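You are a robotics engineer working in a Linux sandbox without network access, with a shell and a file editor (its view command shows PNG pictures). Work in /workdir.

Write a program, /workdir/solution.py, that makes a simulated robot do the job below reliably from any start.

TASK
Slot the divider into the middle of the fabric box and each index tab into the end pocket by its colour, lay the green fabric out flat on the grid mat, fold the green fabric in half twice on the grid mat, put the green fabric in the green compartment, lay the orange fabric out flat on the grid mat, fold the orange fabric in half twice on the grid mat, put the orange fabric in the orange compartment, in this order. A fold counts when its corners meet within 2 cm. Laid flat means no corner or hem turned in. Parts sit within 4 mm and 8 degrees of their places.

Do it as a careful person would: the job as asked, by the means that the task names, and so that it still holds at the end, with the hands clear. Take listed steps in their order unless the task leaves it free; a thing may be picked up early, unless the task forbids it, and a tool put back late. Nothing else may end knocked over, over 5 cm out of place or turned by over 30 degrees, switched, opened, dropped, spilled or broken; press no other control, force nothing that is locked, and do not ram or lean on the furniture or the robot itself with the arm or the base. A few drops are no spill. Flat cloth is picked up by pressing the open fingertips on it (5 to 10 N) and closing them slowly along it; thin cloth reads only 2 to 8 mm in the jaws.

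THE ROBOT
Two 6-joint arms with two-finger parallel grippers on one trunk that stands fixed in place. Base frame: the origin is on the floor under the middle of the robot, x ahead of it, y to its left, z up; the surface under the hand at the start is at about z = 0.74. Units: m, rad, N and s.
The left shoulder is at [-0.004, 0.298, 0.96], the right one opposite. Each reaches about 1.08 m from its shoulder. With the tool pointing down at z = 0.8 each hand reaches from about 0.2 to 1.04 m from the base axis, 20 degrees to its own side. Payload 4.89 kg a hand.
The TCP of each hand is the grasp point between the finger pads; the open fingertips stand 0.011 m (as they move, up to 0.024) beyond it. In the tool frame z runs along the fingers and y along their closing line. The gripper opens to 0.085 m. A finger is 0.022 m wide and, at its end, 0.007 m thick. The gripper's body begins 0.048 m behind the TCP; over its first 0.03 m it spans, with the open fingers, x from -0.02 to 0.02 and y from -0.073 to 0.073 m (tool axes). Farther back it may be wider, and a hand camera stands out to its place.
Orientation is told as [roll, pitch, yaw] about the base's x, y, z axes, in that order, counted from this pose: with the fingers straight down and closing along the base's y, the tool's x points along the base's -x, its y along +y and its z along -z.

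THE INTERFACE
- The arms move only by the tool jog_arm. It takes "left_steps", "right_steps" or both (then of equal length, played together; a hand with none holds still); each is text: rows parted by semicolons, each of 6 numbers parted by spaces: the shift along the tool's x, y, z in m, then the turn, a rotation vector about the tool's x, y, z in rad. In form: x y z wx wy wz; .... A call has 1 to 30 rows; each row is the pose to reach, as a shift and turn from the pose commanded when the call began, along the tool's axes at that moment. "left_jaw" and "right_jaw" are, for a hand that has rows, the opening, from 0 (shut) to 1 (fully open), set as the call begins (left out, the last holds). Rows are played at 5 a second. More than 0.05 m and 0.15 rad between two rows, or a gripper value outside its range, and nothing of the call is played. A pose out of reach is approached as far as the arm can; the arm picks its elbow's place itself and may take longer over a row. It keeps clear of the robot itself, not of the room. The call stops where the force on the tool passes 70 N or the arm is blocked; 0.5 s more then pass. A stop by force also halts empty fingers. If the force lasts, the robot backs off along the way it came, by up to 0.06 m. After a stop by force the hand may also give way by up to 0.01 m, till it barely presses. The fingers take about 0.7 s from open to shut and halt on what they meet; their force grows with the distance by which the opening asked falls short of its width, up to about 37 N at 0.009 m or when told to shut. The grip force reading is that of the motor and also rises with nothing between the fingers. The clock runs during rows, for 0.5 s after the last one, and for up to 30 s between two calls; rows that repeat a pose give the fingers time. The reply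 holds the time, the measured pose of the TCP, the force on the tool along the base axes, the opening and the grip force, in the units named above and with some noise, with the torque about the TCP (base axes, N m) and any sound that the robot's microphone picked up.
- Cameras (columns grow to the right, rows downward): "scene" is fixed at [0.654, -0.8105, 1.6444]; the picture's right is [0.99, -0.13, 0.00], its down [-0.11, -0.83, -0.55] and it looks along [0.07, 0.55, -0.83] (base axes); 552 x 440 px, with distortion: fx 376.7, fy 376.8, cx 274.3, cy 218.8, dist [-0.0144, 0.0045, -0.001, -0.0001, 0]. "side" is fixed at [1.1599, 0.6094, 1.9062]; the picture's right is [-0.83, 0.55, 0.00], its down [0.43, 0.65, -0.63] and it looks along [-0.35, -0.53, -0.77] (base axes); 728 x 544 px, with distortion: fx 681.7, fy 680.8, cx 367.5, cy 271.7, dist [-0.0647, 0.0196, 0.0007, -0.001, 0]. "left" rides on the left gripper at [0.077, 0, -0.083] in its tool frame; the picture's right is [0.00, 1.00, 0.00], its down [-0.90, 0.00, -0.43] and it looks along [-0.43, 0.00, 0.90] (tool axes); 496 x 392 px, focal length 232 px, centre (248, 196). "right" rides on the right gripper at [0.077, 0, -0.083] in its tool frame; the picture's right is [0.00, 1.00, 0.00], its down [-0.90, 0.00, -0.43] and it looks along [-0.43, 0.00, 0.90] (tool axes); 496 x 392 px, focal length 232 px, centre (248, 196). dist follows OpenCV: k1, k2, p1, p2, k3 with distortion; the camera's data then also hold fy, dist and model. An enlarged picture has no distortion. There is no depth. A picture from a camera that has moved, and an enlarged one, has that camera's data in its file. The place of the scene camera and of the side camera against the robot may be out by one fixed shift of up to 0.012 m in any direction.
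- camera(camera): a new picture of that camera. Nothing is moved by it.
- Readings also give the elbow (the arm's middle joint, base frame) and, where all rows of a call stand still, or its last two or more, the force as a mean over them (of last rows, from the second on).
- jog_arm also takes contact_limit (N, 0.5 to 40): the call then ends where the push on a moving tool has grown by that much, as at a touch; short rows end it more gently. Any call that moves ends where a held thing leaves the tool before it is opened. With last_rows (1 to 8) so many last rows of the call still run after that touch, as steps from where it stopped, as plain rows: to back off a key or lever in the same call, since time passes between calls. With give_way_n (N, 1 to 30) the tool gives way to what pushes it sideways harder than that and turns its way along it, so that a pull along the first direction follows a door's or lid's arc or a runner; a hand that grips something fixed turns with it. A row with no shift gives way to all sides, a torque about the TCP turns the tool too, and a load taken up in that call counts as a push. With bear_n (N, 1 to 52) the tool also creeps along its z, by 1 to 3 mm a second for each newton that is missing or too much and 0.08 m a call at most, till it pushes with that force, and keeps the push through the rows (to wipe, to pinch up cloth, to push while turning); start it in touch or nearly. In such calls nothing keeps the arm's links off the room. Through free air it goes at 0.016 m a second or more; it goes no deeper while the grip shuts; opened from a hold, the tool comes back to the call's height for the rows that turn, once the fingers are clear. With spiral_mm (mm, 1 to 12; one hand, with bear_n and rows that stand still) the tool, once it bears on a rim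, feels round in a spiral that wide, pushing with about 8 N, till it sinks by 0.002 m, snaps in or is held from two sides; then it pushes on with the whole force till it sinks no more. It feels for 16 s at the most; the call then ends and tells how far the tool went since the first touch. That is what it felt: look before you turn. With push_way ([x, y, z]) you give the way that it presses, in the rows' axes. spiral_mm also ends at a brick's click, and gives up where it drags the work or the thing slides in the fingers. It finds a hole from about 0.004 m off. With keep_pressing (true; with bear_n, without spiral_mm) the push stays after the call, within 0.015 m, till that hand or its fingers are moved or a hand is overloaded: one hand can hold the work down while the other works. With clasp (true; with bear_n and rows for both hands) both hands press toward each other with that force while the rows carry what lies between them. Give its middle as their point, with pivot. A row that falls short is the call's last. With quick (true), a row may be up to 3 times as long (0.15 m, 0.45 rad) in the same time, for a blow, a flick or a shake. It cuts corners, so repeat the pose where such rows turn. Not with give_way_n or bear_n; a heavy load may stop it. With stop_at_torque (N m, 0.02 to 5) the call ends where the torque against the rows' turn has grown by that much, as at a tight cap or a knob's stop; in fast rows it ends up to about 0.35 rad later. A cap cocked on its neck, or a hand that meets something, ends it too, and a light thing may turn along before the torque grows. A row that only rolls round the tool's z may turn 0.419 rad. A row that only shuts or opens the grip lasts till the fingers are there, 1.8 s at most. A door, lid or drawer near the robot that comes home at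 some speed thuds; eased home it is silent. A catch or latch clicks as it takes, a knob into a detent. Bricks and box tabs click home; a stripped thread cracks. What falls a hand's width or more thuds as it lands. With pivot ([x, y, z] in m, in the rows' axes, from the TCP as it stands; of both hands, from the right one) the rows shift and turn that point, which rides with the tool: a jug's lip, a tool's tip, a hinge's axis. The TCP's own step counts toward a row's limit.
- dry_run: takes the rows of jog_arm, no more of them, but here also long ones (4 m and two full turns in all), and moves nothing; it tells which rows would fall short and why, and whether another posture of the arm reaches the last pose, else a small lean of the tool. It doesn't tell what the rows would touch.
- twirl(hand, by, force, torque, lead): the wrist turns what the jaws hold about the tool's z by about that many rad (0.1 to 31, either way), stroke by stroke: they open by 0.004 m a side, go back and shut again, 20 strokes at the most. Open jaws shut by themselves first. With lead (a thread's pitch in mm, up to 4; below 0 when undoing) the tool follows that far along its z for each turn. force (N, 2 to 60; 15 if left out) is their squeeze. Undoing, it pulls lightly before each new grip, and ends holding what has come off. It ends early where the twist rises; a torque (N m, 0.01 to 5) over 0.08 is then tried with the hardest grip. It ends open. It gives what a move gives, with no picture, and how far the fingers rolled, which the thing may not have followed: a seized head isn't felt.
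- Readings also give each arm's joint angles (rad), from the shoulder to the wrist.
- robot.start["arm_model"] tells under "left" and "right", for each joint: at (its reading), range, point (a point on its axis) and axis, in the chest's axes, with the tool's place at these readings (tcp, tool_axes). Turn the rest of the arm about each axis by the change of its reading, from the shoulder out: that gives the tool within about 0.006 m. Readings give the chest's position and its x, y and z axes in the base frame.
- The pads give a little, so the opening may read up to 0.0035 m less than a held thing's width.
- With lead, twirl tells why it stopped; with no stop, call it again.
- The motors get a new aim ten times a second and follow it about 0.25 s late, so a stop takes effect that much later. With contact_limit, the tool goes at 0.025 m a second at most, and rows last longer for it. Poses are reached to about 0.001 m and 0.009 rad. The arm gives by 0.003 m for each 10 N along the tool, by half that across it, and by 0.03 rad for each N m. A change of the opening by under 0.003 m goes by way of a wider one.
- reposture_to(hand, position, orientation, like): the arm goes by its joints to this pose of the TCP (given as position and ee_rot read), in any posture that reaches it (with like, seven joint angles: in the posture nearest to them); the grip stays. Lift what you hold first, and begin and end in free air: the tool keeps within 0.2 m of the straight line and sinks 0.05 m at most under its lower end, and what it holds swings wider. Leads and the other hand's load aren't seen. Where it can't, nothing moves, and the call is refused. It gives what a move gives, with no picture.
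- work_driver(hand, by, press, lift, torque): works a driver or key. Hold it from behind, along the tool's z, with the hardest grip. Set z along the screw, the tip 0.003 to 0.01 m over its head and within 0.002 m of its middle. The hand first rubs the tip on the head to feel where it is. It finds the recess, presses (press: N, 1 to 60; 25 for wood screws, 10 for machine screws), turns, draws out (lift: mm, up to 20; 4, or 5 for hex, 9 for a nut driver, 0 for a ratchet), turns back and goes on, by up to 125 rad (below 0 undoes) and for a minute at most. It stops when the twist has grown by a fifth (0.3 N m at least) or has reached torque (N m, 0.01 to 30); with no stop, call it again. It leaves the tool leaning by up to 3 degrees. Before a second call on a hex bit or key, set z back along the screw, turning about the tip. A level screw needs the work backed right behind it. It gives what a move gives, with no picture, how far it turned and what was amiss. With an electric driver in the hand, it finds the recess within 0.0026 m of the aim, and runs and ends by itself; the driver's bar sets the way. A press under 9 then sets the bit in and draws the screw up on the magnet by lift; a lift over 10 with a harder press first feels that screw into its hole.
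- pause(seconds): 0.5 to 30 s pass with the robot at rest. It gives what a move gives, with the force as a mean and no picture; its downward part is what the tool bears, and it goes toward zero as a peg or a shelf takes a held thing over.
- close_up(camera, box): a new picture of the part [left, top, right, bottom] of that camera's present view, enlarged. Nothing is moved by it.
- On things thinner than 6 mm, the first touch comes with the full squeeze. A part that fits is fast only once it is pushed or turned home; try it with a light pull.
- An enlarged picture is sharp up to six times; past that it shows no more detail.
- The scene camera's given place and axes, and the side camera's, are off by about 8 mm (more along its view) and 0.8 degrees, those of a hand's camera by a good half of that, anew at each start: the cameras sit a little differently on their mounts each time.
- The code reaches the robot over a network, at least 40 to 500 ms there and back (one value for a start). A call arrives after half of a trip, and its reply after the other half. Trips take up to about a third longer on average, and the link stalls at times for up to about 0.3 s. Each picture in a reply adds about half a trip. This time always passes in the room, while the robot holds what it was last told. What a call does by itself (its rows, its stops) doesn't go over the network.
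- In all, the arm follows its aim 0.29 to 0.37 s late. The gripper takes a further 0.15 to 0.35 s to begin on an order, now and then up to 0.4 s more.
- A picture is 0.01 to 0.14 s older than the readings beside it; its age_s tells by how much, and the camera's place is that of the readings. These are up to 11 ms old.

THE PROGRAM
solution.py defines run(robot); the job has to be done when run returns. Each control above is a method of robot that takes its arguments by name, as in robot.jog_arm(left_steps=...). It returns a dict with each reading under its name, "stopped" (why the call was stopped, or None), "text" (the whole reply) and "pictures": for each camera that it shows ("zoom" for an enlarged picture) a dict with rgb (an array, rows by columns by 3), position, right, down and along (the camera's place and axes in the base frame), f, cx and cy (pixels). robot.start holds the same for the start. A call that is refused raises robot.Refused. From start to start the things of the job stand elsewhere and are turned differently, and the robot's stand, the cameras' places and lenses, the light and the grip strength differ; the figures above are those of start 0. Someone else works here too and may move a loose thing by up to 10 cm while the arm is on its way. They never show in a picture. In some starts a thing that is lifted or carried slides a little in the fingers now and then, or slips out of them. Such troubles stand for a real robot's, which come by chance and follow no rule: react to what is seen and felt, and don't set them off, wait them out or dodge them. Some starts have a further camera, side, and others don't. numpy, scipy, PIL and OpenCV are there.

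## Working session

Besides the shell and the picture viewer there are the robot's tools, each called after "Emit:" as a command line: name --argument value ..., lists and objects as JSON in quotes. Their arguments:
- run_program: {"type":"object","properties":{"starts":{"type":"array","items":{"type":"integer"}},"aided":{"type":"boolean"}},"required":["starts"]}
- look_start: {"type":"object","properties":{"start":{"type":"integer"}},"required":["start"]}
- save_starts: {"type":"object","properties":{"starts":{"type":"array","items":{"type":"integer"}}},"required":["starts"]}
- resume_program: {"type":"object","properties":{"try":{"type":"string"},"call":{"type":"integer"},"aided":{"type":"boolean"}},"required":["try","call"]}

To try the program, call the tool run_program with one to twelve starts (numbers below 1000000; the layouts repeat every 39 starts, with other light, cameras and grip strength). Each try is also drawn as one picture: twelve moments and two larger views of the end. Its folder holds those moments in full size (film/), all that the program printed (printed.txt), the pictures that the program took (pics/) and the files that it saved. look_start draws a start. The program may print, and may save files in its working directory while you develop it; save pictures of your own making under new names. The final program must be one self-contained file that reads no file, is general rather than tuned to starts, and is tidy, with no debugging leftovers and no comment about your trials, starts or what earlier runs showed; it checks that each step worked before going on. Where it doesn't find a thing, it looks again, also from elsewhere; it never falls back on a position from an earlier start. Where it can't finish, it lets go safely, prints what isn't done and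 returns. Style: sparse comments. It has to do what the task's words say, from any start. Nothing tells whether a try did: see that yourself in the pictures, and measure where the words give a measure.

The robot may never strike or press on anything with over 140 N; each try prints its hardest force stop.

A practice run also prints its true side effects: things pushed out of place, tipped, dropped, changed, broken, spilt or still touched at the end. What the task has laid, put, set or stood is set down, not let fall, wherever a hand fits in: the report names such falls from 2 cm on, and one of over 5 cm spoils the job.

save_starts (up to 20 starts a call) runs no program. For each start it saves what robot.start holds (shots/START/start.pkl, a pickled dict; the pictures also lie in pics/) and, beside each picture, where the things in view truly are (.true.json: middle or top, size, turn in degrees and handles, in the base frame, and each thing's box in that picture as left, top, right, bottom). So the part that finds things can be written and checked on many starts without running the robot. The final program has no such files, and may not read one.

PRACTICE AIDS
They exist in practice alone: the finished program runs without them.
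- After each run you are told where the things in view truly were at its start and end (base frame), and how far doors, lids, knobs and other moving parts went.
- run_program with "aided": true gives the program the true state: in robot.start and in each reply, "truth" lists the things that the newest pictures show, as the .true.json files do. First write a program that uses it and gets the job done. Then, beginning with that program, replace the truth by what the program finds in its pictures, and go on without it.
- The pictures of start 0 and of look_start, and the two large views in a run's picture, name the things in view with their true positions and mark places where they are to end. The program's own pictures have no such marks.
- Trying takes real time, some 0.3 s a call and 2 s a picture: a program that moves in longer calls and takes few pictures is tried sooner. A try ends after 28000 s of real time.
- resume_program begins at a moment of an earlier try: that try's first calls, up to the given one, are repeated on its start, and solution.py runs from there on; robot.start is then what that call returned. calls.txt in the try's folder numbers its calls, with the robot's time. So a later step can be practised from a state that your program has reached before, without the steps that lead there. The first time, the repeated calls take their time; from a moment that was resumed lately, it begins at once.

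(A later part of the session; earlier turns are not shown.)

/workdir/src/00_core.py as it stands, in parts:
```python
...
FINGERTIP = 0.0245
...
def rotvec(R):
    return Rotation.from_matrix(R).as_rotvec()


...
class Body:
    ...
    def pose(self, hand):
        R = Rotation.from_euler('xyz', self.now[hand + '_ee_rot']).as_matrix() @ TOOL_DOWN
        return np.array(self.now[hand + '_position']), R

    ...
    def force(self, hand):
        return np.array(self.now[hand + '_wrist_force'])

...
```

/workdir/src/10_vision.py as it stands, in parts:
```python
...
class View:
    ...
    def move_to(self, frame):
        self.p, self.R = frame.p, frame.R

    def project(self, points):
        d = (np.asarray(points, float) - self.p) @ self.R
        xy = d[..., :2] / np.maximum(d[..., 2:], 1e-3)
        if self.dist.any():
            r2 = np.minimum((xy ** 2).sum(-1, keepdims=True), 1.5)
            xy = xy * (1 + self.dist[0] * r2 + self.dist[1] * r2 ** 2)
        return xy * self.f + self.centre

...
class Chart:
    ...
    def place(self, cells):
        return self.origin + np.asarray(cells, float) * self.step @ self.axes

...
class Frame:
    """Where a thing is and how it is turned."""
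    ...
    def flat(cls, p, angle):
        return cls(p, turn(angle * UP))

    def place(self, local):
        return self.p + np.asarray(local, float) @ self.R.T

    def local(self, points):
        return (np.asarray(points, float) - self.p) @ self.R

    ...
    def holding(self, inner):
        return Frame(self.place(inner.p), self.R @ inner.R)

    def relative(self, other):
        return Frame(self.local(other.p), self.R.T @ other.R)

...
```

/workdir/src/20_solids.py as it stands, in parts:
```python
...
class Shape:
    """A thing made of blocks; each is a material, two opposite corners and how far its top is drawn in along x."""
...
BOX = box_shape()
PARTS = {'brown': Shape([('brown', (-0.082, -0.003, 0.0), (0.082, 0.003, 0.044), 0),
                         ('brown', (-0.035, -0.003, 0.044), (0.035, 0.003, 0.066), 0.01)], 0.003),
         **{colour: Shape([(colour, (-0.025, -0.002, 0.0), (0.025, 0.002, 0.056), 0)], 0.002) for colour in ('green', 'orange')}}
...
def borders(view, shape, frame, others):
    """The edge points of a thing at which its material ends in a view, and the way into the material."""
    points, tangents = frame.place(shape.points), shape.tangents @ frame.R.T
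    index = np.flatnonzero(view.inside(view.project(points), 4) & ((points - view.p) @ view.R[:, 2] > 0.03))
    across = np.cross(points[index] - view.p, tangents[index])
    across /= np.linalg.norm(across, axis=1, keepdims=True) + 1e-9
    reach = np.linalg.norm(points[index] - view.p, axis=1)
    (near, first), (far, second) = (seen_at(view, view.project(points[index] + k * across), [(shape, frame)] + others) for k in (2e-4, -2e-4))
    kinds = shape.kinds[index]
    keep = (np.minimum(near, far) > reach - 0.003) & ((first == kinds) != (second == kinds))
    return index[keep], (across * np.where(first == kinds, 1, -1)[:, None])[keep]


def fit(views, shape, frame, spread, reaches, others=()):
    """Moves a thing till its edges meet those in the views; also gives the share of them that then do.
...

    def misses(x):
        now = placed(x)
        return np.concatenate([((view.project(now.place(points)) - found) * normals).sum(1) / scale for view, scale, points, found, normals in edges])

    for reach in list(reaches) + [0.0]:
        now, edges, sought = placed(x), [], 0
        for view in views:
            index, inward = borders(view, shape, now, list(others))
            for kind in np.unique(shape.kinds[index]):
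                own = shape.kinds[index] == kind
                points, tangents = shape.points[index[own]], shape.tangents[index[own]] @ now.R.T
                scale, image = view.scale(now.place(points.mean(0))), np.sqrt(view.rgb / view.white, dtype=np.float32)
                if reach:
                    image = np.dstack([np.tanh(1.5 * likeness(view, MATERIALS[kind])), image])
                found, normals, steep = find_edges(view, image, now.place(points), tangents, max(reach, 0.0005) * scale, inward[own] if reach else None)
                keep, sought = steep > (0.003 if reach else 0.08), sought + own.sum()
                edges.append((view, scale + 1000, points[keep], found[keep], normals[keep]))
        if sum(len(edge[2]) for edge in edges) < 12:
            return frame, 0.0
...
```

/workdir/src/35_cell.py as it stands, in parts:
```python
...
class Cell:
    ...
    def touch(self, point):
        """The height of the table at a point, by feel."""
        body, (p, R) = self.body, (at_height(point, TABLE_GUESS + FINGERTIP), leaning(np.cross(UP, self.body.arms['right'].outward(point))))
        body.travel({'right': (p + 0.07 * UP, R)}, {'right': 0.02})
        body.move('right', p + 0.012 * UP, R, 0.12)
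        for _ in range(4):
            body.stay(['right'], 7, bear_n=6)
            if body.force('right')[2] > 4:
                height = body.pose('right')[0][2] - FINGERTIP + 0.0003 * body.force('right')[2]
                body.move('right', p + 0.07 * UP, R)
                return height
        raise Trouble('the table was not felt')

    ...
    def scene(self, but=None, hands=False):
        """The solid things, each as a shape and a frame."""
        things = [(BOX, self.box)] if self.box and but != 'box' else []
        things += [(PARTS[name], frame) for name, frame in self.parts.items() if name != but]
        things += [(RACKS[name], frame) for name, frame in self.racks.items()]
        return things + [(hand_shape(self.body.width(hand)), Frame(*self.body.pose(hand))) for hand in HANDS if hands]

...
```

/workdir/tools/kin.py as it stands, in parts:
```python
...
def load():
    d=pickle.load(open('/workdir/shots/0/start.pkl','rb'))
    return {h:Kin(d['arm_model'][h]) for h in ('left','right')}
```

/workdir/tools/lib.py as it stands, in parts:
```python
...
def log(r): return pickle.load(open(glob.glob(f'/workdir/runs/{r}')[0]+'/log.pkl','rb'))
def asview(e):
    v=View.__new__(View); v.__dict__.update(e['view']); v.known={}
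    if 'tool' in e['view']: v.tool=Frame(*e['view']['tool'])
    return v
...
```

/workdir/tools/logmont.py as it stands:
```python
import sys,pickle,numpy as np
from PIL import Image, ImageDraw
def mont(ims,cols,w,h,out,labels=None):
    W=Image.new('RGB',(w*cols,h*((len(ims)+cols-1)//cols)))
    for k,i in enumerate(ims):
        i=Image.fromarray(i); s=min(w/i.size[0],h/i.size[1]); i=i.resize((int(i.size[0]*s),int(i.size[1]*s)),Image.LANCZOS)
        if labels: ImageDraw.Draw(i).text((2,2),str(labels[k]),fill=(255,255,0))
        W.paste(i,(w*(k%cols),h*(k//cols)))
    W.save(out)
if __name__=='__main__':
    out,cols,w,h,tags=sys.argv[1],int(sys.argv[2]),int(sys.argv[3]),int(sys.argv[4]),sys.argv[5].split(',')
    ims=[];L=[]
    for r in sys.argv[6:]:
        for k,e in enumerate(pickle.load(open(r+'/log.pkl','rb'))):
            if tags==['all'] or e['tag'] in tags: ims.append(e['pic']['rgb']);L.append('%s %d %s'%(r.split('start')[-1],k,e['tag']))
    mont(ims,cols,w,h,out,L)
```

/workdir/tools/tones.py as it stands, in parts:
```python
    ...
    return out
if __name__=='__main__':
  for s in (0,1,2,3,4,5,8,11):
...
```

```bash
cd /workdir && for s in 13 31 25; do echo "#### $s"; grep -v "register\|table\|mat " runs/021_start$s/notes.txt | cut -c1-170 | head -60; done
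```

```text
#### 13
[14 26 #5] === slot brown
[18 34 #7] box [0.8047 0.0583 0.7408] -8.8 0.66
[22 45 #9] inspect brown [np.float64(0.92), np.float64(0.29), np.float64(0.2), np.float64(0.15)] (array([ 0.9944, -0.1927,  0.7772]), np.float64(95.0), array([-0., -0.,  
[22 45 #9] inspect green [np.float64(0.92), np.float64(0.33), np.float64(0.15), np.float64(0.14)] (array([ 0.955, -0.247,  0.772]), np.float64(95.4), array([-0., -0.,  1.
[22 45 #9] inspect orange [np.float64(0.94), np.float64(0.14), np.float64(0.22), np.float64(0.18)] (array([ 0.9459, -0.1458,  0.7717]), np.float64(94.6), array([-0.,  0.,
[22 45 #9] draw green 0.012 -0.24
[24 51 #10] last look green [-0.6  0.1  0.2] 0.98
[30 61 #10] gripped 0.0505 [ 0.3  0.1 -0.1] nan
[37 73 #12] inspect brown [np.float64(0.88), np.float64(0.17), np.float64(0.11), np.float64(0.89)] (array([ 0.989 , -0.1967,  0.7462]), np.float64(-97.6), array([0., 1., 
[37 73 #12] inspect green [np.float64(0.88), np.float64(0.24), 0.0, np.float64(0.1)] (array([ 0.9309, -0.2473,  0.7719]), np.float64(81.8), array([ 0., -0.,  1.]))
[37 73 #12] inspect orange [np.float64(0.98), np.float64(0.31), 0.0, 0.0] (array([ 0.9434, -0.1458,  0.772 ]), np.float64(83.2), array([-0., -0.,  1.]))
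[37 73 #12] TROUBLE the rack is out of reach
[41 85 #14] box [0.8046 0.0582 0.7404] -8.9 0.69
[45 93 #16] inspect brown [np.float64(0.91), np.float64(0.1), np.float64(0.18), np.float64(0.11)] (array([ 0.9808, -0.2016,  0.7771]), np.float64(82.9), array([0., 0., 1.
[45 93 #16] inspect green [np.float64(0.98), np.float64(0.36)] (array([ 0.9307, -0.2472,  0.7714]), np.float64(82.0), array([-0., -0.,  1.]))
[45 93 #16] inspect orange [np.float64(0.95), np.float64(0.36), np.float64(0.5), 0.0] (array([ 0.9432, -0.1456,  0.7718]), np.float64(83.3), array([-0., -0.,  1.]))
[47 102 #17] last look brown [ 1.3 -0.7 -0. ] 0.75
[53 112 #17] gripped 0.0059 [ 0.9  0.7 -1.6] 30.0
[59 121 #19] gauge [-2.7 -0.1  0.4] [-0.3 -0.9 -0. ] [ 0.5  1.8 72.7] 0.49
[59 121 #19] gauge [-1.3  0.5  7.2] [ 0.1 -6.1  0.3] [-0.1  3.1 79.5] 0.41
[59 121 #19] TROUBLE the divider is not where it was expected
[68 141 #21] box [0.8048 0.0583 0.7404] -8.9 0.67
[72 149 #23] inspect brown [np.float64(0.9), np.float64(0.19), np.float64(0.48), np.float64(0.12)] (array([ 0.7331, -0.1694,  0.7711]), np.float64(81.1), array([-0.,  0.,
[74 155 #24] last look brown [ 1.5 -0.6  0. ] 0.94
[80 165 #24] gripped 0.0063 [-0.4 -0.1  0.4] 0.0
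[86 173 #26] gauge [-1.9  0.1  1.5] [ 0.5 -1.5 -0.4] [ 0.   1.7 71.1] 0.55
[90 182 #26] lower [-0.2  0.7 28.8] [ 0.   1.2 -0.1] None
[91 185 #26] lower [-0.3 -0.7  0.2] [ 1.2 -0.6  2. ] None
[95 189 #28] gauge [ 1.2  0.9 -4.9] [ 1.5 -0.1  0.3] [-1.1  2.3  1.2] 0.87
[99 197 #30] inspect brown [np.float64(0.16), np.float64(0.18), np.float64(0.16)] (array([0.8557, 0.0668, 0.8019]), np.float64(140.4), array([-0., -0.,  1.]))
[107 215 #34] inspect brown [np.float64(0.12), np.float64(0.19), np.float64(0.23), np.float64(0.12)] (array([ 0.7946, -0.5447,  0.7754]), np.float64(110.3), array([0., 0.
[119 248 #40] inspect brown [np.float64(0.25), np.float64(0.17), np.float64(0.09), np.float64(0.36)] (array([ 0.9043, -0.0021,  0.778 ]), np.float64(-0.5), array([-0.,  0
[123 257 #42] Traceback (most recent call last):
  File "solution.py", line 1985, in run
    f.slot(name)
    ~~~~~~^^^^^^
  File "solution.py", line 1493, in slot
    self.locate(name)
    ~~~~~~~~~~~^^^^^^
  File "solution.py", line 1247, in locate
    raise Trouble('the %s was not found' % NAMES[name])
<run_path>.Trouble: the divider was not found

#### 31
[14 22 #5] === slot brown
[18 30 #7] box [0.8031 0.058  0.7388] -8.6 0.69
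[22 41 #9] inspect brown [np.float64(0.96), np.float64(0.32), np.float64(0.13), np.float64(0.13)] (array([ 1.0078, -0.1922,  0.7768]), np.float64(42.7), array([-0.,  0., 
[22 41 #9] inspect green [np.float64(0.97), np.float64(0.2), np.float64(0.44)] (array([ 0.94  , -0.194 ,  0.7719]), np.float64(43.1), array([-0.,  0.,  1.]))
[22 41 #9] inspect orange [np.float64(0.87), np.float64(0.32), np.float64(0.28)] (array([ 1.0147, -0.1254,  0.7714]), np.float64(42.9), array([-0.,  0.,  1.]))
[24 48 #10] last look brown [-0.8  0.5 -0. ] 0.78
[30 57 #10] gripped 0.0062 [ 0.  -0.3 -0.5] 20.0
[36 65 #12] gauge [-1.9 -1.4  1.4] [-0.5 -1.2 -0.3] [-6.   3.7 69.3] 0.57
[40 73 #12] lower [ 0.3 -0.5 28.8] [ 0.7  0.8 -2.3] None
[41 76 #12] lower [0.9 0.9 0.8] [ 0.2 -0.7  0.7] None
[45 79 #14] gauge [ 3.  -0.3 -4. ] [0.6 0.3 0.3] [-0.3  3.   1.3] 0.81
[49 86 #16] inspect brown [] None
[57 102 #20] inspect brown [np.float64(0.2), np.float64(0.17), np.float64(0.19), np.float64(0.18)] (array([ 0.7826, -0.5826,  0.7771]), np.float64(33.3), array([ 0., -0.,
[69 131 #26] inspect brown [np.float64(0.45), np.float64(0.11), np.float64(0.21), 0.0] (array([ 0.9995, -0.1378,  0.7743]), np.float64(39.8), array([-0.06,  0.1 ,  0.99])
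[73 140 #28] Traceback (most recent call last):
  File "solution.py", line 1985, in run
    f.slot(name)
    ~~~~~~^^^^^^
  File "solution.py", line 1493, in slot
    self.locate(name)
    ~~~~~~~~~~~^^^^^^
  File "solution.py", line 1247, in locate
    raise Trouble('the %s was not found' % NAMES[name])
<run_path>.Trouble: the divider was not found

#### 25
[14 24 #5] === slot brown
[18 32 #7] box [0.8052 0.0582 0.7402] -9.1 0.72
[22 43 #9] inspect brown [np.float64(0.89), np.float64(0.11), np.float64(0.14), np.float64(0.32)] (array([ 1.0006, -0.2297,  0.7769]), np.float64(108.3), array([0., 0., 1
[22 43 #9] inspect green [np.float64(0.8), np.float64(0.15), np.float64(0.31), np.float64(0.39)] (array([ 0.9746, -0.2919,  0.7721]), np.float64(108.7), array([ 0., -0., 
[22 43 #9] inspect orange [np.float64(0.86), np.float64(0.26), np.float64(0.12), np.float64(0.32)] (array([ 0.943 , -0.1954,  0.771 ]), np.float64(108.1), array([ 0., -0.
[22 43 #9] draw green 0.019 0.24
[24 51 #10] last look green [-0.8  1.   0.2] 1.00
[30 60 #10] gripped 0.0499 [ 0.5 -0.2 -0.3] 5.0
[37 70 #12] inspect brown [np.float64(0.87), np.float64(0.13), np.float64(0.12), np.float64(0.15)] (array([ 0.9809, -0.2273,  0.7774]), np.float64(120.7), array([ 0., -0.
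[37 70 #12] inspect green [np.float64(0.97), np.float64(0.31), 0.0, 0.0] (array([ 0.9685, -0.2933,  0.7727]), np.float64(122.0), array([ 0., -0.,  1.]))
[37 70 #12] inspect orange [np.float64(0.8), np.float64(0.27), np.float64(0.09)] (array([ 0.9172, -0.2059,  0.7725]), np.float64(120.5), array([-0., -0.,  1.]))
[39 75 #13] last look brown [-1.5 -0.1  0. ] 0.54
[45 84 #13] gripped 0.0059 [-0.2  1.1 -0.5] 30.0
[51 94 #15] gauge [ 0.3 -3.2  1. ] [-0.6  0.3 -0.5] [ 0.8  4.6 69.8] 0.69
[55 102 #15] lower [ 0.3  0.2 28.8] [-0.3  0.5 -0.5] None
[56 105 #15] lower [-0.1 -0.1  0. ] [ 0.7 -1.3 -1.1] None
[60 108 #17] gauge [ 1.9  1.6 -4.7] [0.4 0.1 0.4] [-0.8  1.9  1. ] 0.62
[64 115 #19] inspect brown [] None
[72 131 #23] inspect brown [np.float64(0.21), np.float64(0.18), np.float64(0.15), np.float64(0.13)] (array([ 0.7684, -0.5782,  0.778 ]), np.float64(37.2), array([-0., -0.
[84 161 #29] inspect brown [np.float64(0.16), np.float64(0.19), 0.0, 0.0] (array([ 0.922 , -0.2178,  0.7738]), np.float64(144.6), array([-0., -0.,  1.]))
[88 169 #31] Traceback (most recent call last):
  File "solution.py", line 1985, in run
    f.slot(name)
    ~~~~~~^^^^^^
  File "solution.py", line 1493, in slot
    self.locate(name)
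    ~~~~~~~~~~~^^^^^^
  File "solution.py", line 1247, in locate
    raise Trouble('the %s was not found' % NAMES[name])
<run_path>.Trouble: the divider was not found
```

```bash
cd /workdir/tools && cat lib.py geo.py | head -90; grep -h table ../runs/021_*/notes.txt; grep -h "\] mat" ../runs/021_*/notes.txt | cut -c1-150
```

```text
import glob,sys,pickle,os
sys.path.insert(0,'/workdir/tools')
from logmont import mont
for f in sorted(glob.glob('/workdir/src/[0-9]*.py')): exec(compile(open(f).read(),f,'exec'))
np.set_printoptions(precision=4,suppress=True,linewidth=200)
def start(s): return pickle.load(open(f'/workdir/shots/{s}/start.pkl','rb'))
def log(r): return pickle.load(open(glob.glob(f'/workdir/runs/{r}')[0]+'/log.pkl','rb'))
def asview(e):
    v=View.__new__(View); v.__dict__.update(e['view']); v.known={}
    if 'tool' in e['view']: v.tool=Frame(*e['view']['tool'])
    return v
def draw_mask(v,m,c=(255,255,0)):
    im=v.rgb.copy() if isinstance(v,View) else v
    cv2.drawContours(im,cv2.findContours(m.astype(np.uint8),cv2.RETR_LIST,cv2.CHAIN_APPROX_NONE)[0],-1,c,1); return im
MATF=Frame.flat([.725,-.226,.742],np.radians(-9))
def draw_cloth(v,c,crop=True):
    px=v.project(c.chart.points).astype(np.float32); im=cv2.remap(v.rgb,px,None,cv2.INTER_LINEAR)
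    for p,h in zip(c.chart.cell(c.edge),c.hem): cv2.circle(im,tuple(int(round(x)) for x in p),0,(255,255,0) if h else (255,0,255),-1)
    for k in c.corners:
        a,b=(tuple(int(x) for x in c.chart.cell(q)) for q in (k.tip,k.tip+0.03*k.inward)); cv2.line(im,a,b,(255,0,0),2)
    for h in c.hems():
        idx=(h.corner.index+h.sense*np.arange(15,int(h.length*1000),6))%len(c.edge)
        for i in idx:
            p,a,n=c.spot(i); cv2.circle(im,tuple(int(x) for x in c.chart.cell(p+n*(0.008 if h.sense>0 else 0.012))),1,(0,255,255) if h.end else (255,255,255),-1)
        a,b=(tuple(int(x) for x in c.chart.cell(q)) for q in (h.corner.tip,h.corner.tip+0.02*h.corner.side(h.sense))); cv2.line(im,a,b,(0,0,255) if h.sense>0 else (0,0,0),2)
    im=im[::-1].copy()
    for k in c.corners:
        x,y=c.chart.cell(k.tip+0.04*k.inward); cv2.putText(im,'%.2f/%d'%(k.merit,k.missing*1000),(int(x)-30,im.shape[0]-int(y)),0,0.45,(255,255,255),2); cv2.putText(im,'%.2f/%d'%(k.merit,k.missing*1000),(int(x)-30,im.shape[0]-int(y)),0,0.45,(0,0,0),1)
    if crop:
        x,y=c.chart.cell(c.middle); y=im.shape[0]-y; r=190
        im=cv2.getRectSubPix(im,(2*r,2*r),(float(x),float(y)))
    return im
def colour_of(v):
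    ch=Chart(MATF.p,(.13,.13),.003); return max(('green','orange'),key=lambda c:ch.draw(v,dyed(v,c)).sum())
from cal2 import *
import warnings; warnings.simplefilter('ignore')
def calibrated(run,s):
    """all hand views of a run, with per-hand seats"""
    E=Eyes(Body(type('R',(),{'start':start(s)}))); lg=log(f'{run}_start{s}'); out=[]; seats={}; W={}
    for h in HANDS:
        shots=[(h,raw(e,E.mounts[h])) for e in lg if e['tag']=='cal' and e['cam']==h]
        if not shots: continue
        for _,v in shots: v.white=shots[-1][1].white
        W[h]=table_white(shots[0][1],MATF)
        m,st=calibrate(shots,Frame.flat([.725,-.226,.74],np.radians(-9))); seats.update(st)
    for e in lg:
        if e['cam'] in seats:
            v=raw(e,E.mounts[e['cam']]); F=Frame(v.p,v.R).nudged(seats[e['cam']]); v.p,v.R=F.p,F.R; v.white=W[e['cam']]
        else: v=asview(e)
        v.tag,v.cam,v.read=e['tag'],e['cam'],e['read']; out.append(v)
    return out
BOXF=Frame.flat([.805,.055,.74],np.radians(-9))
def wire(v,scene,k=2,hidden=False):
    im=cv2.resize(v.rgb,None,fx=k,fy=k,interpolation=cv2.INTER_CUBIC); im=np.clip(im*(200/np.percentile(im,95)),0,255).astype(np.uint8)
    for sh,F in scene:
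        P=F.place(sh.points); px=v.project(P); d,_=seen_at(v,px,scene)
        ok=v.inside(px)&(hidden|(d>np.linalg.norm(P-v.p,axis=1)-.001))
        for x,y in (px[ok]+.5)*k-.5: cv2.circle(im,(int(round(x)),int(round(y))),1,(0,255,255),-1)
    return im
[5 8 #0] table 0.7424
[5 7 #0] table 0.7420
[5 10 #0] table 0.7416
[5 7 #0] table 0.7421
[5 10 #0] table 0.7419
[5 8 #0] table 0.7421
[5 8 #0] table 0.7422
[5 8 #0] table 0.7421
[14 25 #5] mat [ 0.7262 -0.226   0.7424] -9.08647947407156 [-0.0005  0.0016 -0.0042 -0.0026 -0.0013  0.0076] 0.1903239709065935 {'right': array([1.049
[14 21 #5] mat [ 0.7238 -0.2253  0.742 ] -8.77098096475601 [-0.0029 -0.0001 -0.0049 -0.0026  0.0004 -0.0041] 0.19032119997177288 {'right': array([1.13
[14 26 #5] mat [ 0.7252 -0.2249  0.7416] -9.028566446073178 [ 0.0002 -0.0001 -0.0006 -0.007   0.0026  0.0021] 0.1902039099632512 {'right': array([1.07
[14 21 #5] mat [ 0.7245 -0.2273  0.7421] -9.586948675266987 [-0.0039 -0.0032 -0.0031 -0.0052 -0.0015  0.0128] 0.18941342653639426 {'right': array([1.3
[14 24 #5] mat [ 0.7248 -0.2247  0.7419] -9.244210417559357 [-0.0015 -0.0028 -0.0037 -0.0015  0.0008  0.0018] 0.19015695159766122 {'right': array([1.1
[14 22 #5] mat [ 0.7258 -0.2247  0.7421] -9.0255984225976 [-0.0002 -0.0006 -0.0161 -0.0037  0.006  -0.0048] 0.1895919714077951 {'right': array([0.8995
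[14 22 #5] mat [ 0.7257 -0.2251  0.7422] -8.603736897531807 [ 0.0011 -0.0038 -0.0058 -0.0028 -0.0019 -0.0008] 0.18961060958254777 {'right': array([1.1
[14 23 #5] mat [ 0.7256 -0.2248  0.7421] -8.959210636611305 [ 0.0012 -0.0016 -0.0034  0.0048  0.0083  0.0013] 0.18949839718679679 {'right': array([1.3
```

```bash
cd /workdir && python3 -c "
import json,glob
for t in json.load(open(glob.glob('shots/0/pics/*scene.true.json')[0])):
    print(t)
" | cut -c1-330 | head -14; grep -n "FINGERTIP" src/*.py | wc -l; sed -n 1,60p body_rigid20.py | grep -n -i "touch\|bear" 
```

```text
time_s
things
7
```

```bash
cd /workdir/tools && cat > fits.py <<'EOF'
# usage: fits.py run_dir out idx[:fit]... ; draws guess (red) and result (cyan) of the logged fits
from lib import *
import warnings; warnings.simplefilter('ignore')
def shp(n):
    if isinstance(n,str): return BOX if n=='box' else PARTS[n]
    s=Shape([('wood',tuple(b[0]),tuple(b[1]),0) for b in n],1.0); return s
def wire(v,shape,F,others,im,col,k):
    idx,_=borders(v,shape,F,others); px=v.project(F.place(shape.points[idx]))
    for x,y in (px+.5)*k-.5: cv2.circle(im,(int(round(x)),int(round(y))),1,col,-1)
def views_of(lg,f):
    vs=[]
    for i,p,R in f['views']:
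        v=asview(lg[i]); v.p,v.R=p,R; vs.append(v)
    return vs
def show(lg,f,k=1.6):
    out=[]; others=[(shp(n),Frame(*po)) for n,po in f['others']]
    for v in views_of(lg,f):
        im=cv2.resize(v.rgb,None,fx=k,fy=k,interpolation=cv2.INTER_CUBIC); im=np.clip(im*(200/np.percentile(im,95)),0,255).astype(np.uint8)
        wire(v,shp(f['shape']),Frame(*f['guess']),others,im,(255,0,0),k); wire(v,shp(f['shape']),Frame(*f['got']),others,im,(0,255,255),k)
        cv2.putText(im,'%.2f'%f['share'],(10,30),0,0.8,(255,255,0),2); out.append(im)
    return out
def save(ims,out,cols=2):
    h=max(i.shape[0] for i in ims); w=max(i.shape[1] for i in ims); rows=-(-len(ims)//cols); M=np.zeros((rows*h,cols*w,3),np.uint8)
    for n,i in enumerate(ims): M[n//cols*h:n//cols*h+i.shape[0],n%cols*w:n%cols*w+i.shape[1]]=i
    cv2.imwrite(out,M[...,::-1])
if __name__=='__main__':
    lg=log(sys.argv[1]); ims=[]
    for a in sys.argv[3:]:
        i,_,j=a.partition(':'); ims+=show(lg,lg[int(i)]['fits'][int(j or -1)])
    save(ims,sys.argv[2])
EOF
python3 fits.py 021_start0 ../view/a.png 20 22
```

```text
(no output)
```

View /workdir/view/a.png

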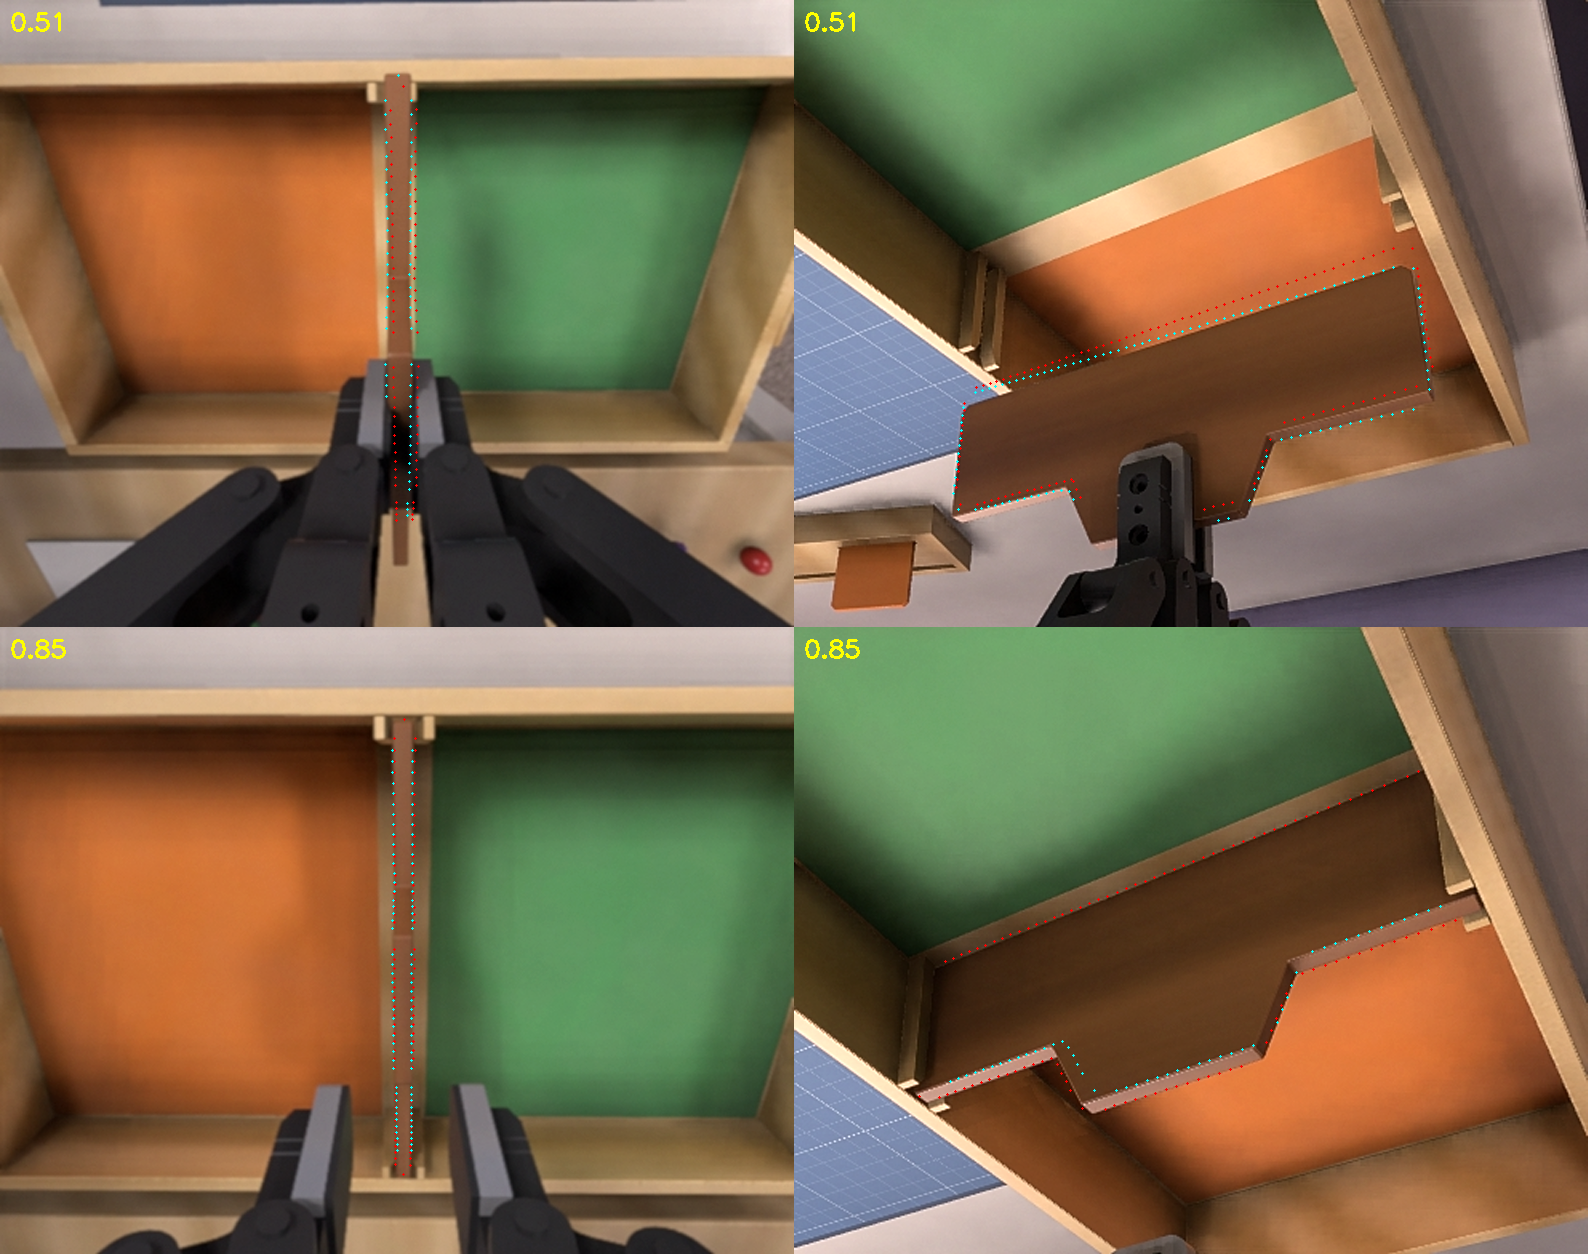

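```bash
cd /workdir && python3 - <<'EOF'
import re
p='src/20_solids.py'; s=open(p).read()
s=s.replace('''    """The edge points of a thing at which its material ends in a view, and the way into the material."""''','''    """The edge points at which a thing's material ends in a view, the more telling material at each, and the way into it."""''')
s=s.replace('''    return index[keep], (across * np.where(first == kinds, 1, -1)[:, None])[keep]
''','''    behind = np.where(first == kinds, second, first)
    cues = np.where(np.isin(behind, (1, 2)), behind, kinds)
    return index[keep], cues[keep], (across * np.where(first == cues, 1, -1)[:, None])[keep]
''')
s=s.replace('''            index, inward = borders(view, shape, now, list(others))
            for kind in np.unique(shape.kinds[index]):
                own = shape.kinds[index] == kind
''','''            index, cues, inward = borders(view, shape, now, list(others))
            for kind in np.unique(cues):
                own = cues == kind
''')
open(p,'w').write(s)
p='src/35_cell.py'; s=open(p).read()
s=s.replace("height = body.pose('right')[0][2] - FINGERTIP + 0.0003 * body.force('right')[2]","height = body.pose('right')[0][2] - FINGERTIP")
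open(p,'w').write(s)
EOF
cd tools && sed -i 's/idx,_=borders(v,shape,F,others)/idx=borders(v,shape,F,others)[0]/' fits.py && cat > regauge.py <<'EOF'
from fits import *
def regauge(lg,i,verbose=True):
    a,b=lg[i-1],lg[i]; fa,fb,fp=a['fits'][0],b['fits'][0],b['fits'][1]
    oth=lambda f:[(shp(n),Frame(*po)) for n,po in f['others']]
    va,vb=asview(a),asview(b); name=fp['shape']; guess=Frame(*fp['guess'])
    box,s1=fit([va],BOX,Frame(*fa['guess']),fa['spread'],fa['reaches'],oth(fa))
    b2,s2=fit([vb],BOX,box,fb['spread'],fb['reaches'],oth(fb))
    vb.move_to(box.holding(b2.relative(vb)))
    others=oth(fp)[:-1]+[(BOX,box)]
    fr,s3=fit([va,vb],PARTS[name],guess,fp['spread'],fp['reaches'],others)
    ob=Frame(*fa['got']); old=Frame(*fp['got'])
    if verbose: print(i,name,'old %.2f %.2f %.2f'%(fa['share'],fb['share'],fp['share']),(1000*ob.local(old.p)).round(1),'new %.2f %.2f %.2f'%(s1,s2,s3),(1000*box.local(fr.p)).round(1),np.degrees(rotvec(guess.R.T@fr.R)).round(1),'box',(1000*BOXT.local(box.p)).round(1))
    return dict(views=[(i-1,va.p,va.R),(i,vb.p,vb.R)],shape=name,guess=guess.pose,got=fr.pose,share=s3,others=fp['others'][:-1]+[('box',box.pose)]),dict(fa,got=box.pose,share=s1),dict(fb,got=b2.pose,share=s2)
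BOXT=Frame.flat([.805,.0555,.74],np.radians(-9))
if __name__=='__main__':
    for d in sorted(glob.glob('/workdir/runs/%s_start*'%sys.argv[1])):
        print(d); lg=log(os.path.basename(d))
        for i,e in enumerate(lg):
            if e['tag']=='gauge' and len(e.get('fits',[]))>1: regauge(lg,i)
EOF
python3 regauge.py 021
```

```text
/workdir/runs/021_start0
11 brown old 0.74 0.87 0.53 [ 1.1  6.1 68.3] new 0.74 0.95 0.82 [ 1.9  5.2 69.7] [-0.7  0.2 -0.3] box [ 1.9 -1.7  1.6]
13 brown old 0.68 0.85 0.43 [-0.6 -2.9 52.7] new 0.68 0.95 0.84 [ 1.4 -3.3 56.6] [-0.8  1.8 -0.2] box [ 1.7 -1.6  2.3]
20 brown old 0.72 0.86 0.51 [-1.9  1.5 71.3] new 0.72 0.93 0.83 [-0.8  0.4 72.6] [-0.5  0.3 -0.7] box [ 1.8 -1.6  1.5]
22 brown old 0.78 0.84 0.85 [-0.7  2.8  1.1] new 0.78 0.92 0.89 [0.8 0.4 5.9] [-0.4  0.2  0.2] box [ 1.8 -1.5  1.4]
/workdir/runs/021_start1
11 brown old 0.79 0.78 0.59 [ 1.1  7.7 72.6] new 0.79 0.78 0.83 [ 1.1  7.7 72.6] [-1.3  0.1  0.1] box [-1.  -2.4  1.1]
13 brown old 0.73 0.88 0.74 [-2.9  1.4  3. ] new 0.92 0.88 0.85 [-0.8 -0.   7.4] [-1.6  1.7 -1.3] box [-0.5 -1.2  1.4]
16 green old 0.67 0.73 0.88 [-181.2   -0.1   67.8] new 0.67 0.85 0.88 [-181.2   -0.1   67.8] [0.9 0.5 0.1] box [1.9 0.2 2.2]
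18 green old 0.65 0.80 0.91 [-177.9    1.    21.5] new 0.82 0.93 0.93 [-177.9    1.    21.5] [ 0.7 -0.2  0.4] box [2.2 0.3 3.6]
21 orange old 0.78 0.82 0.61 [183.3  -0.8  65.5] new 0.78 0.81 0.62 [183.2  -0.8  65.5] [1.9 0.5 0.7] box [-6.1  0.7  0.2]
23 orange old 0.79 0.84 0.63 [175.4   3.9  57.8] new 0.79 0.87 0.64 [175.6   4.   57.8] [-2.2 -0.1  0.8] box [-4.6 -0.4 -0.4]
25 orange old 0.88 0.81 0.77 [177.8  -0.6  21.6] new 0.94 0.91 0.79 [178.   -0.6  21.5] [0.2 0.  0.1] box [-5.  -0.2 -0.5]
/workdir/runs/021_start13
18 brown old 0.62 0.91 0.49 [ 0.5  1.8 72.7] new 0.62 0.90 0.78 [ 0.7  0.6 73.9] [-0.6  0.4 -0.1] box [-0.2 -2.1 -0.2]
25 brown old 0.73 0.84 0.55 [ 0.   1.7 71.1] new 0.73 0.93 0.83 [ 0.9  0.8 72.6] [-0.6  0.1 -0.5] box [ 0.5 -0.8  0.8]
27 brown old 0.77 0.81 0.87 [-1.1  2.3  1.2] new 0.77 0.90 0.88 [ 0.6 -0.2  5.9] [-0.5 -0.  -0.1] box [ 0.7 -1.9  0.8]
/workdir/runs/021_start2
11 brown old 0.59 0.87 0.58 [ 2.4  1.8 73.5] new 0.59 0.86 0.85 [ 2.3  1.8 73.6] [-0.6 -0.2 -0. ] box [ 0.5 -3.7 -0.1]
13 brown old 0.77 0.84 0.68 [0.7 2.2 1.7] new 0.87 0.83 0.87 [ 0.4 -0.1  5.8] [-1.2  0.4  0.1] box [-0.6 -3.7  0.8]
21 green old 0.65 0.65 0.94 [-176.1    4.    69.3] new 0.65 0.76 0.94 [-176.1    4.    69.3] [ 0.3 -0.3  0.4] box [-0.1 -2.6  0.9]
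23 green old 0.52 0.77 0.93 [-177.8    0.1   21.9] new 0.74 0.89 0.93 [-177.7   -0.    21.8] [ 0.7 -0.1  0.2] box [ 0.6 -3.2  2.2]
26 orange old 0.86 0.79 0.98 [181.2  -4.2  72.9] new 0.86 0.84 0.98 [181.2  -4.2  72.9] [0.5 1.2 0.4] box [-4.1  0.9 -0.4]
28 orange old 0.86 0.79 0.86 [178.3   0.3  21.6] new 0.95 0.94 0.86 [178.3   0.4  21.6] [0.5 0.2 0.5] box [-4.  1. -0.]
/workdir/runs/021_start25
14 brown old 0.63 0.83 0.69 [ 0.8  4.6 69.8] new 0.63 0.83 0.91 [ 0.8  4.6 69.8] [-0.6  0.3 -0.5] box [ 1.3 -1.6  0.1]
16 brown old 0.67 0.83 0.62 [-0.8  1.9  1. ] new 0.70 0.83 0.85 [ 0.9 -0.7  5.6] [-1.   0.6  0.1] box [ 0.4 -1.8  0.5]
/workdir/runs/021_start3
11 brown old 0.60 0.88 0.65 [ 1.8  2.5 68.2] new 0.73 0.88 0.88 [ 1.7  2.5 68.3] [-0.6  0.3 -0.2] box [ 1.4 -0.7  0.4]
13 brown old 0.59 0.91 0.60 [-0.8  2.2 57.1] new 0.72 0.91 0.85 [ 0.2  1.8 56.3] [ 0.2  0.1 -0. ] box [ 1.6 -0.8  0.4]
15 brown old 0.82 0.87 0.67 [0.4 2.4 3.9] new 0.90 0.88 0.89 [1.4 0.  5.6] [-1.1  0.7 -0.1] box [ 1.5 -1.3  0.9]
18 green old 0.87 0.55 0.93 [-177.5   -2.5   71.7] new 0.87 0.52 0.94 [-177.5   -2.6   71.7] [ 1.2  4.2 -0.4] box [2.8 1.3 1.9]
20 green old 0.75 0.56 0.90 [-177.7    1.6   58.6] new 0.75 0.54 0.91 [-177.7    1.6   58.6] [ 0.3 -0.7  0.5] box [2.9 1.3 2.3]
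22 green old 0.76 0.56 0.87 [-179.8    1.    50.9] new 0.76 0.68 0.90 [-179.7    0.9   51. ] [ 0.1 -2.4  0.5] box [3.1 1.5 2.5]
24 green old 0.70 0.67 0.88 [-178.2    0.6   21.2] new 0.88 0.63 0.88 [-178.1    0.6   21.2] [ 1.  -0.7  0.2] box [2.8 1.3 2.6]
27 orange old 0.83 0.75 0.72 [183.4   2.2  75.2] new 0.83 0.76 0.72 [183.4   2.2  75.2] [-2.1 -1.3 -0.1] box [-2.6  1.6 -0.8]
29 orange old 0.85 0.84 0.79 [179.2  -0.   56.6] new 0.85 0.85 0.89 [179.1  -0.   56.6] [ 2.5 -0.   1.2] box [-1.8  2.3 -0.7]
31 orange old 0.86 0.71 0.74 [176.    0.2  22.3] new 0.92 0.82 0.81 [177.1   0.2  21.7] [-0.7  0.8  0.4] box [-2.   2.4 -0.4]
/workdir/runs/021_start31
11 brown old 0.57 0.89 0.57 [-6.   3.7 69.3] new 0.69 0.88 0.84 [-5.8  2.9 70.8] [-0.8  0.2 -0.3] box [ 1.1 -1.2  0.5]
13 brown old 0.82 0.90 0.81 [-0.3  3.   1.3] new 0.91 0.91 0.93 [0.9 0.7 5.8] [-0.6  0.3  0.2] box [ 1.7 -1.1  1.3]
/workdir/runs/021_start8
14 brown old 0.69 0.86 0.56 [-4.5  1.8 67. ] new 0.70 0.86 0.84 [-3.2  1.3 70.1] [-0.7  0.  -0.4] box [ 0.8 -1.3  0.3]
16 brown old 0.82 0.89 0.77 [0.9 1.6 1.8] new 0.91 0.89 0.89 [ 0.8 -0.3  6. ] [-0.3  0.1 -0.1] box [ 1.6 -1.8  1. ]
19 green old 0.85 0.71 0.90 [-179.2    1.1   75.4] new 0.85 0.73 0.92 [-179.2    1.1   75.3] [-0.2 -0.3  0.2] box [0.9 0.6 1.4]
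21 green old 0.75 0.84 0.96 [-177.1    1.    21.3] new 0.80 0.89 0.96 [-177.1    1.    21.2] [-0.6  0.4  0.5] box [0.4 0.8 1.1]
24 orange old 0.90 0.59 0.87 [179.4   1.2  68.4] new 0.90 0.59 0.87 [179.4   1.2  68.4] [2.1 0.5 0.2] box [-1.4  1.7 -0.6]
26 orange old 0.90 0.65 0.89 [177.3  -0.6  56.8] new 0.90 0.66 0.89 [177.3  -0.6  56.8] [0.1 0.1 0.3] box [-1.5  1.9 -0.3]
28 orange old 0.94 0.59 0.97 [176.    2.   55.8] new 0.94 0.60 0.97 [176.    2.   55.8] [-1.5 -0.   0.5] box [-1.1  2.  -0.5]
30 orange old 0.91 0.61 0.90 [178.7   0.9  57.9] new 0.91 0.61 0.91 [178.6   0.9  57.9] [ 0.8  0.2 -0.2] box [-1.3  2.1 -0.6]
32 orange old 0.84 0.67 0.76 [177.3   1.   21.5] new 0.94 0.69 0.76 [177.3   1.   21.5] [-0.8  0.5  0.7] box [-1.7  2.  -0.3]
```

```bash
cd /workdir && for s in 3 8 2; do echo "#### $s"; grep  "lower\|gauge\|slot\|TROUB\|gripped" runs/021_start$s/notes.txt | cut -c1-130 ; done; cd tools; python3 fits.py 021_start8 ../view/a.png 26 28 32
```

```text
#### 3
[14 22 #5] === slot brown
[30 57 #10] gripped 0.0061 [-0.2  0.2 -1.3] 25.0
[36 65 #12] gauge [-2.2 -2.1  1.8] [-0.7  0.1 -0.2] [ 1.8  2.5 68.2] 0.65
[40 71 #12] lower [-0.   0.4 39.4] [ 0.2 -1.2  0.5] stopped in row 7 (right hand): the force on the tool changed
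[43 72 #14] gauge [-0.4  0.8  0.9] [ 0.9 -0.8  0.4] [-0.8  2.2 57.1] 0.60
[47 78 #14] lower [-0.7  0.3 29.6] [1.2 0.1 1.2] None
[48 81 #14] lower [1.2 0.2 0.6] [-0.6  0.5  2.1] None
[52 85 #16] gauge [ 3.  -0.4 -1.7] [-0.  -1.9 -0.1] [0.4 2.4 3.9] 0.67
[52 85 #16] === slot green
[60 98 #17] gripped 0.0506 [ 0.6 -0.2  0.9] 0.0
[66 108 #19] gauge [-1.1 -1.1  5.2] [ 1.2  3.9 -0.6] [-177.5   -2.5   71.7] 0.93
[70 114 #19] lower [ 0.6  0.6 20.5] [-0.3 -1.6 -0.4] stopped in row 9 (right hand): the force on the tool changed
[73 116 #21] gauge [ 1.2 -0.2  1.3] [ 0.3 -0.7  0.5] [-177.7    1.6   58.6] 0.90
[77 122 #21] lower [ 0.3 -0.7 23.4] [-0.1 -0.6  0.8] stopped in row 6 (right hand): the force on the tool changed
[80 122 #23] gauge [ 2.2  0.3 -6.8] [ 0.1 -2.7 -0.1] [-179.8    1.    50.9] 0.87
[84 130 #23] lower [-0.  -0.  11.8] [1.  0.1 0.3] None
[85 131 #23] lower [-0.3  0.5  1.5] [ 0.4 -1.7  1.7] None
[89 135 #25] gauge [ 0.4  1.1 -1.4] [ 1.1 -0.7  0.3] [-178.2    0.6   21.2] 0.88
[89 135 #25] === slot orange
[97 151 #26] gripped 0.0498 [ 0.8 -0.7 -0.2] 40.0
[103 159 #28] gauge [ 0.4 -2.2  1.5] [-2.1 -1.3 -0.1] [183.4   2.2  75.2] 0.72
[107 165 #28] lower [ 0.4 -0.2 21.5] [1.2 0.3 1.2] stopped in row 9 (right hand): the force on the tool changed
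[110 166 #30] gauge [-0.5  1.2  0.7] [2.9 0.1 1.2] [179.2  -0.   56.6] 0.79
[114 173 #30] lower [ 0.   0.2 13.2] [-1.4  0.3 -1.2] None
[115 175 #30] lower [0.2 0.2 0.5] [0.6 0.2 1.3] None
[119 178 #32] gauge [-0.5 -1.7  0.5] [-0.7  1.2  1. ] [176.    0.2  22.3] 0.74
#### 8
[14 23 #5] === slot brown
[30 59 #10] gripped 0.0503 [-0.1  0.8  0. ] 0.0
[45 91 #13] gripped 0.0061 [-0.8 -0.3 -0.1] 25.0
[51 99 #15] gauge [ 0.  -0.5 -0.4] [0.6 0.  0. ] [-4.5  1.8 67. ] 0.56
[55 108 #15] lower [-0.3  0.4 29.7] [ 0.2 -1.4 -0.9] None
[56 111 #15] lower [ 0.9 -0.3 -0.2] [-0.7  0.  -1.5] None
[60 115 #17] gauge [ 1.1 -1.7 -3.5] [-0.1 -0.3 -0. ] [0.9 1.6 1.8] 0.77
[60 115 #17] === slot green
[68 131 #18] gripped 0.05 [-0.4  0.3  0.6] 0.0
[74 142 #20] gauge [-0.2 -0.6  3.1] [-0.3 -0.3  0.1] [-179.2    1.1   75.4] 0.90
[78 150 #20] lower [ 1.   0.5 11.5] [-0.3 -1.6  0.8] None
[79 152 #20] lower [ 0.6 -0.4  2.8] [1.9 0.  1. ] None
[83 156 #22] gauge [-1.3 -0.1 -0.5] [-0.6  0.4  0.5] [-177.1    1.    21.3] 0.96
[83 156 #22] === slot orange
[91 171 #23] gripped 0.0501 [-0.9  0.1  0.8] 40.0
[97 180 #25] gauge [-0.5 -0.1 -2. ] [2.1 0.5 0.2] [179.4   1.2  68.4] 0.87
[101 187 #25] lower [-0.1  0.3 28. ] [0.4 0.5 1.3] stopped in row 6 (right hand): the force on the tool changed
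[104 188 #27] gauge [ 0.  -0.2  1.1] [0.1 0.1 0.3] [177.3  -0.6  56.8] 0.89
[108 195 #27] lower [-0.5  0.9 28.6] [-0.4  0.5  1.6] stopped in row 5 (right hand): the force on the tool changed
[111 196 #29] gauge [ 0.  -0.3 -1. ] [-1.4 -0.   0.5] [176.    2.   55.8] 0.97
[115 204 #29] lower [-0.4  1.  21.6] [ 0.1 -0.3  0.9] stopped in row 9 (right hand): the force on the tool changed
[118 205 #31] gauge [-0.2  0.4  0.3] [ 1.   0.2 -0.2] [178.7   0.9  57.9] 0.90
[122 213 #31] lower [-0.2  0.  12.1] [-0.1  0.7 -0.1] None
[123 215 #31] lower [-0.4  0.7  1. ] [-1.3  0.6  1.4] None
[127 219 #33] gauge [-1.  -0.6 -0.2] [-0.7  0.5  0.6] [177.3   1.   21.5] 0.76
#### 2
[14 21 #5] === slot brown
[30 57 #10] gripped 0.0063 [-0.9  0.3  0.1] 25.0
[36 65 #12] gauge [-3.7 -1.6  5. ] [-0.4 -0.1 -0.2] [ 2.4  1.8 73.5] 0.58
[40 72 #12] lower [-0.1 -0.3 30.3] [ 2.6 -1.   1.3] None
[41 75 #12] lower [-0.7 -0.1 -0.2] [ 2.4 -0.9  1.1] None
[45 79 #14] gauge [ 2.3  0.4 -3.5] [-1.9 -0.2  0. ] [0.7 2.2 1.7] 0.68
[45 79 #14] === slot green
[47 83 #15] TROUBLE the green index tab is no longer where it was
[63 114 #20] gripped 0.0497 [ 0.5 -0.3  0.5] 0.0
[69 123 #22] gauge [1.4 0.2 3.4] [ 0.3 -0.3  0.4] [-176.1    4.    69.3] 0.94
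[73 131 #22] lower [-0.1  1.5 12.5] [-0.1 -0.9 -0.9] None
[74 132 #22] lower [ 0.4 -0.2  0.6] [0.2 1.3 1. ] None
[78 136 #24] gauge [-0.5 -0.6  0.6] [ 0.7 -0.2  0.3] [-177.8    0.1   21.9] 0.93
[78 136 #24] === slot orange
[86 154 #25] gripped 0.0501 [-0.4  0.1  0.6] 40.0
[92 162 #27] gauge [ 1.8 -1.7 -0.1] [0.6 1.2 0.4] [181.2  -4.2  72.9] 0.98
[96 168 #27] lower [ 0.1 -0.1 12.9] [-0.9 -0.4 -0.8] None
[97 170 #27] lower [-0.3  0.5  1.2] [-0.8 -0.7 -0.3] None
[101 174 #29] gauge [-0.2  0.8 -0.1] [0.4 0.2 0.5] [178.3   0.3  21.6] 0.86
```

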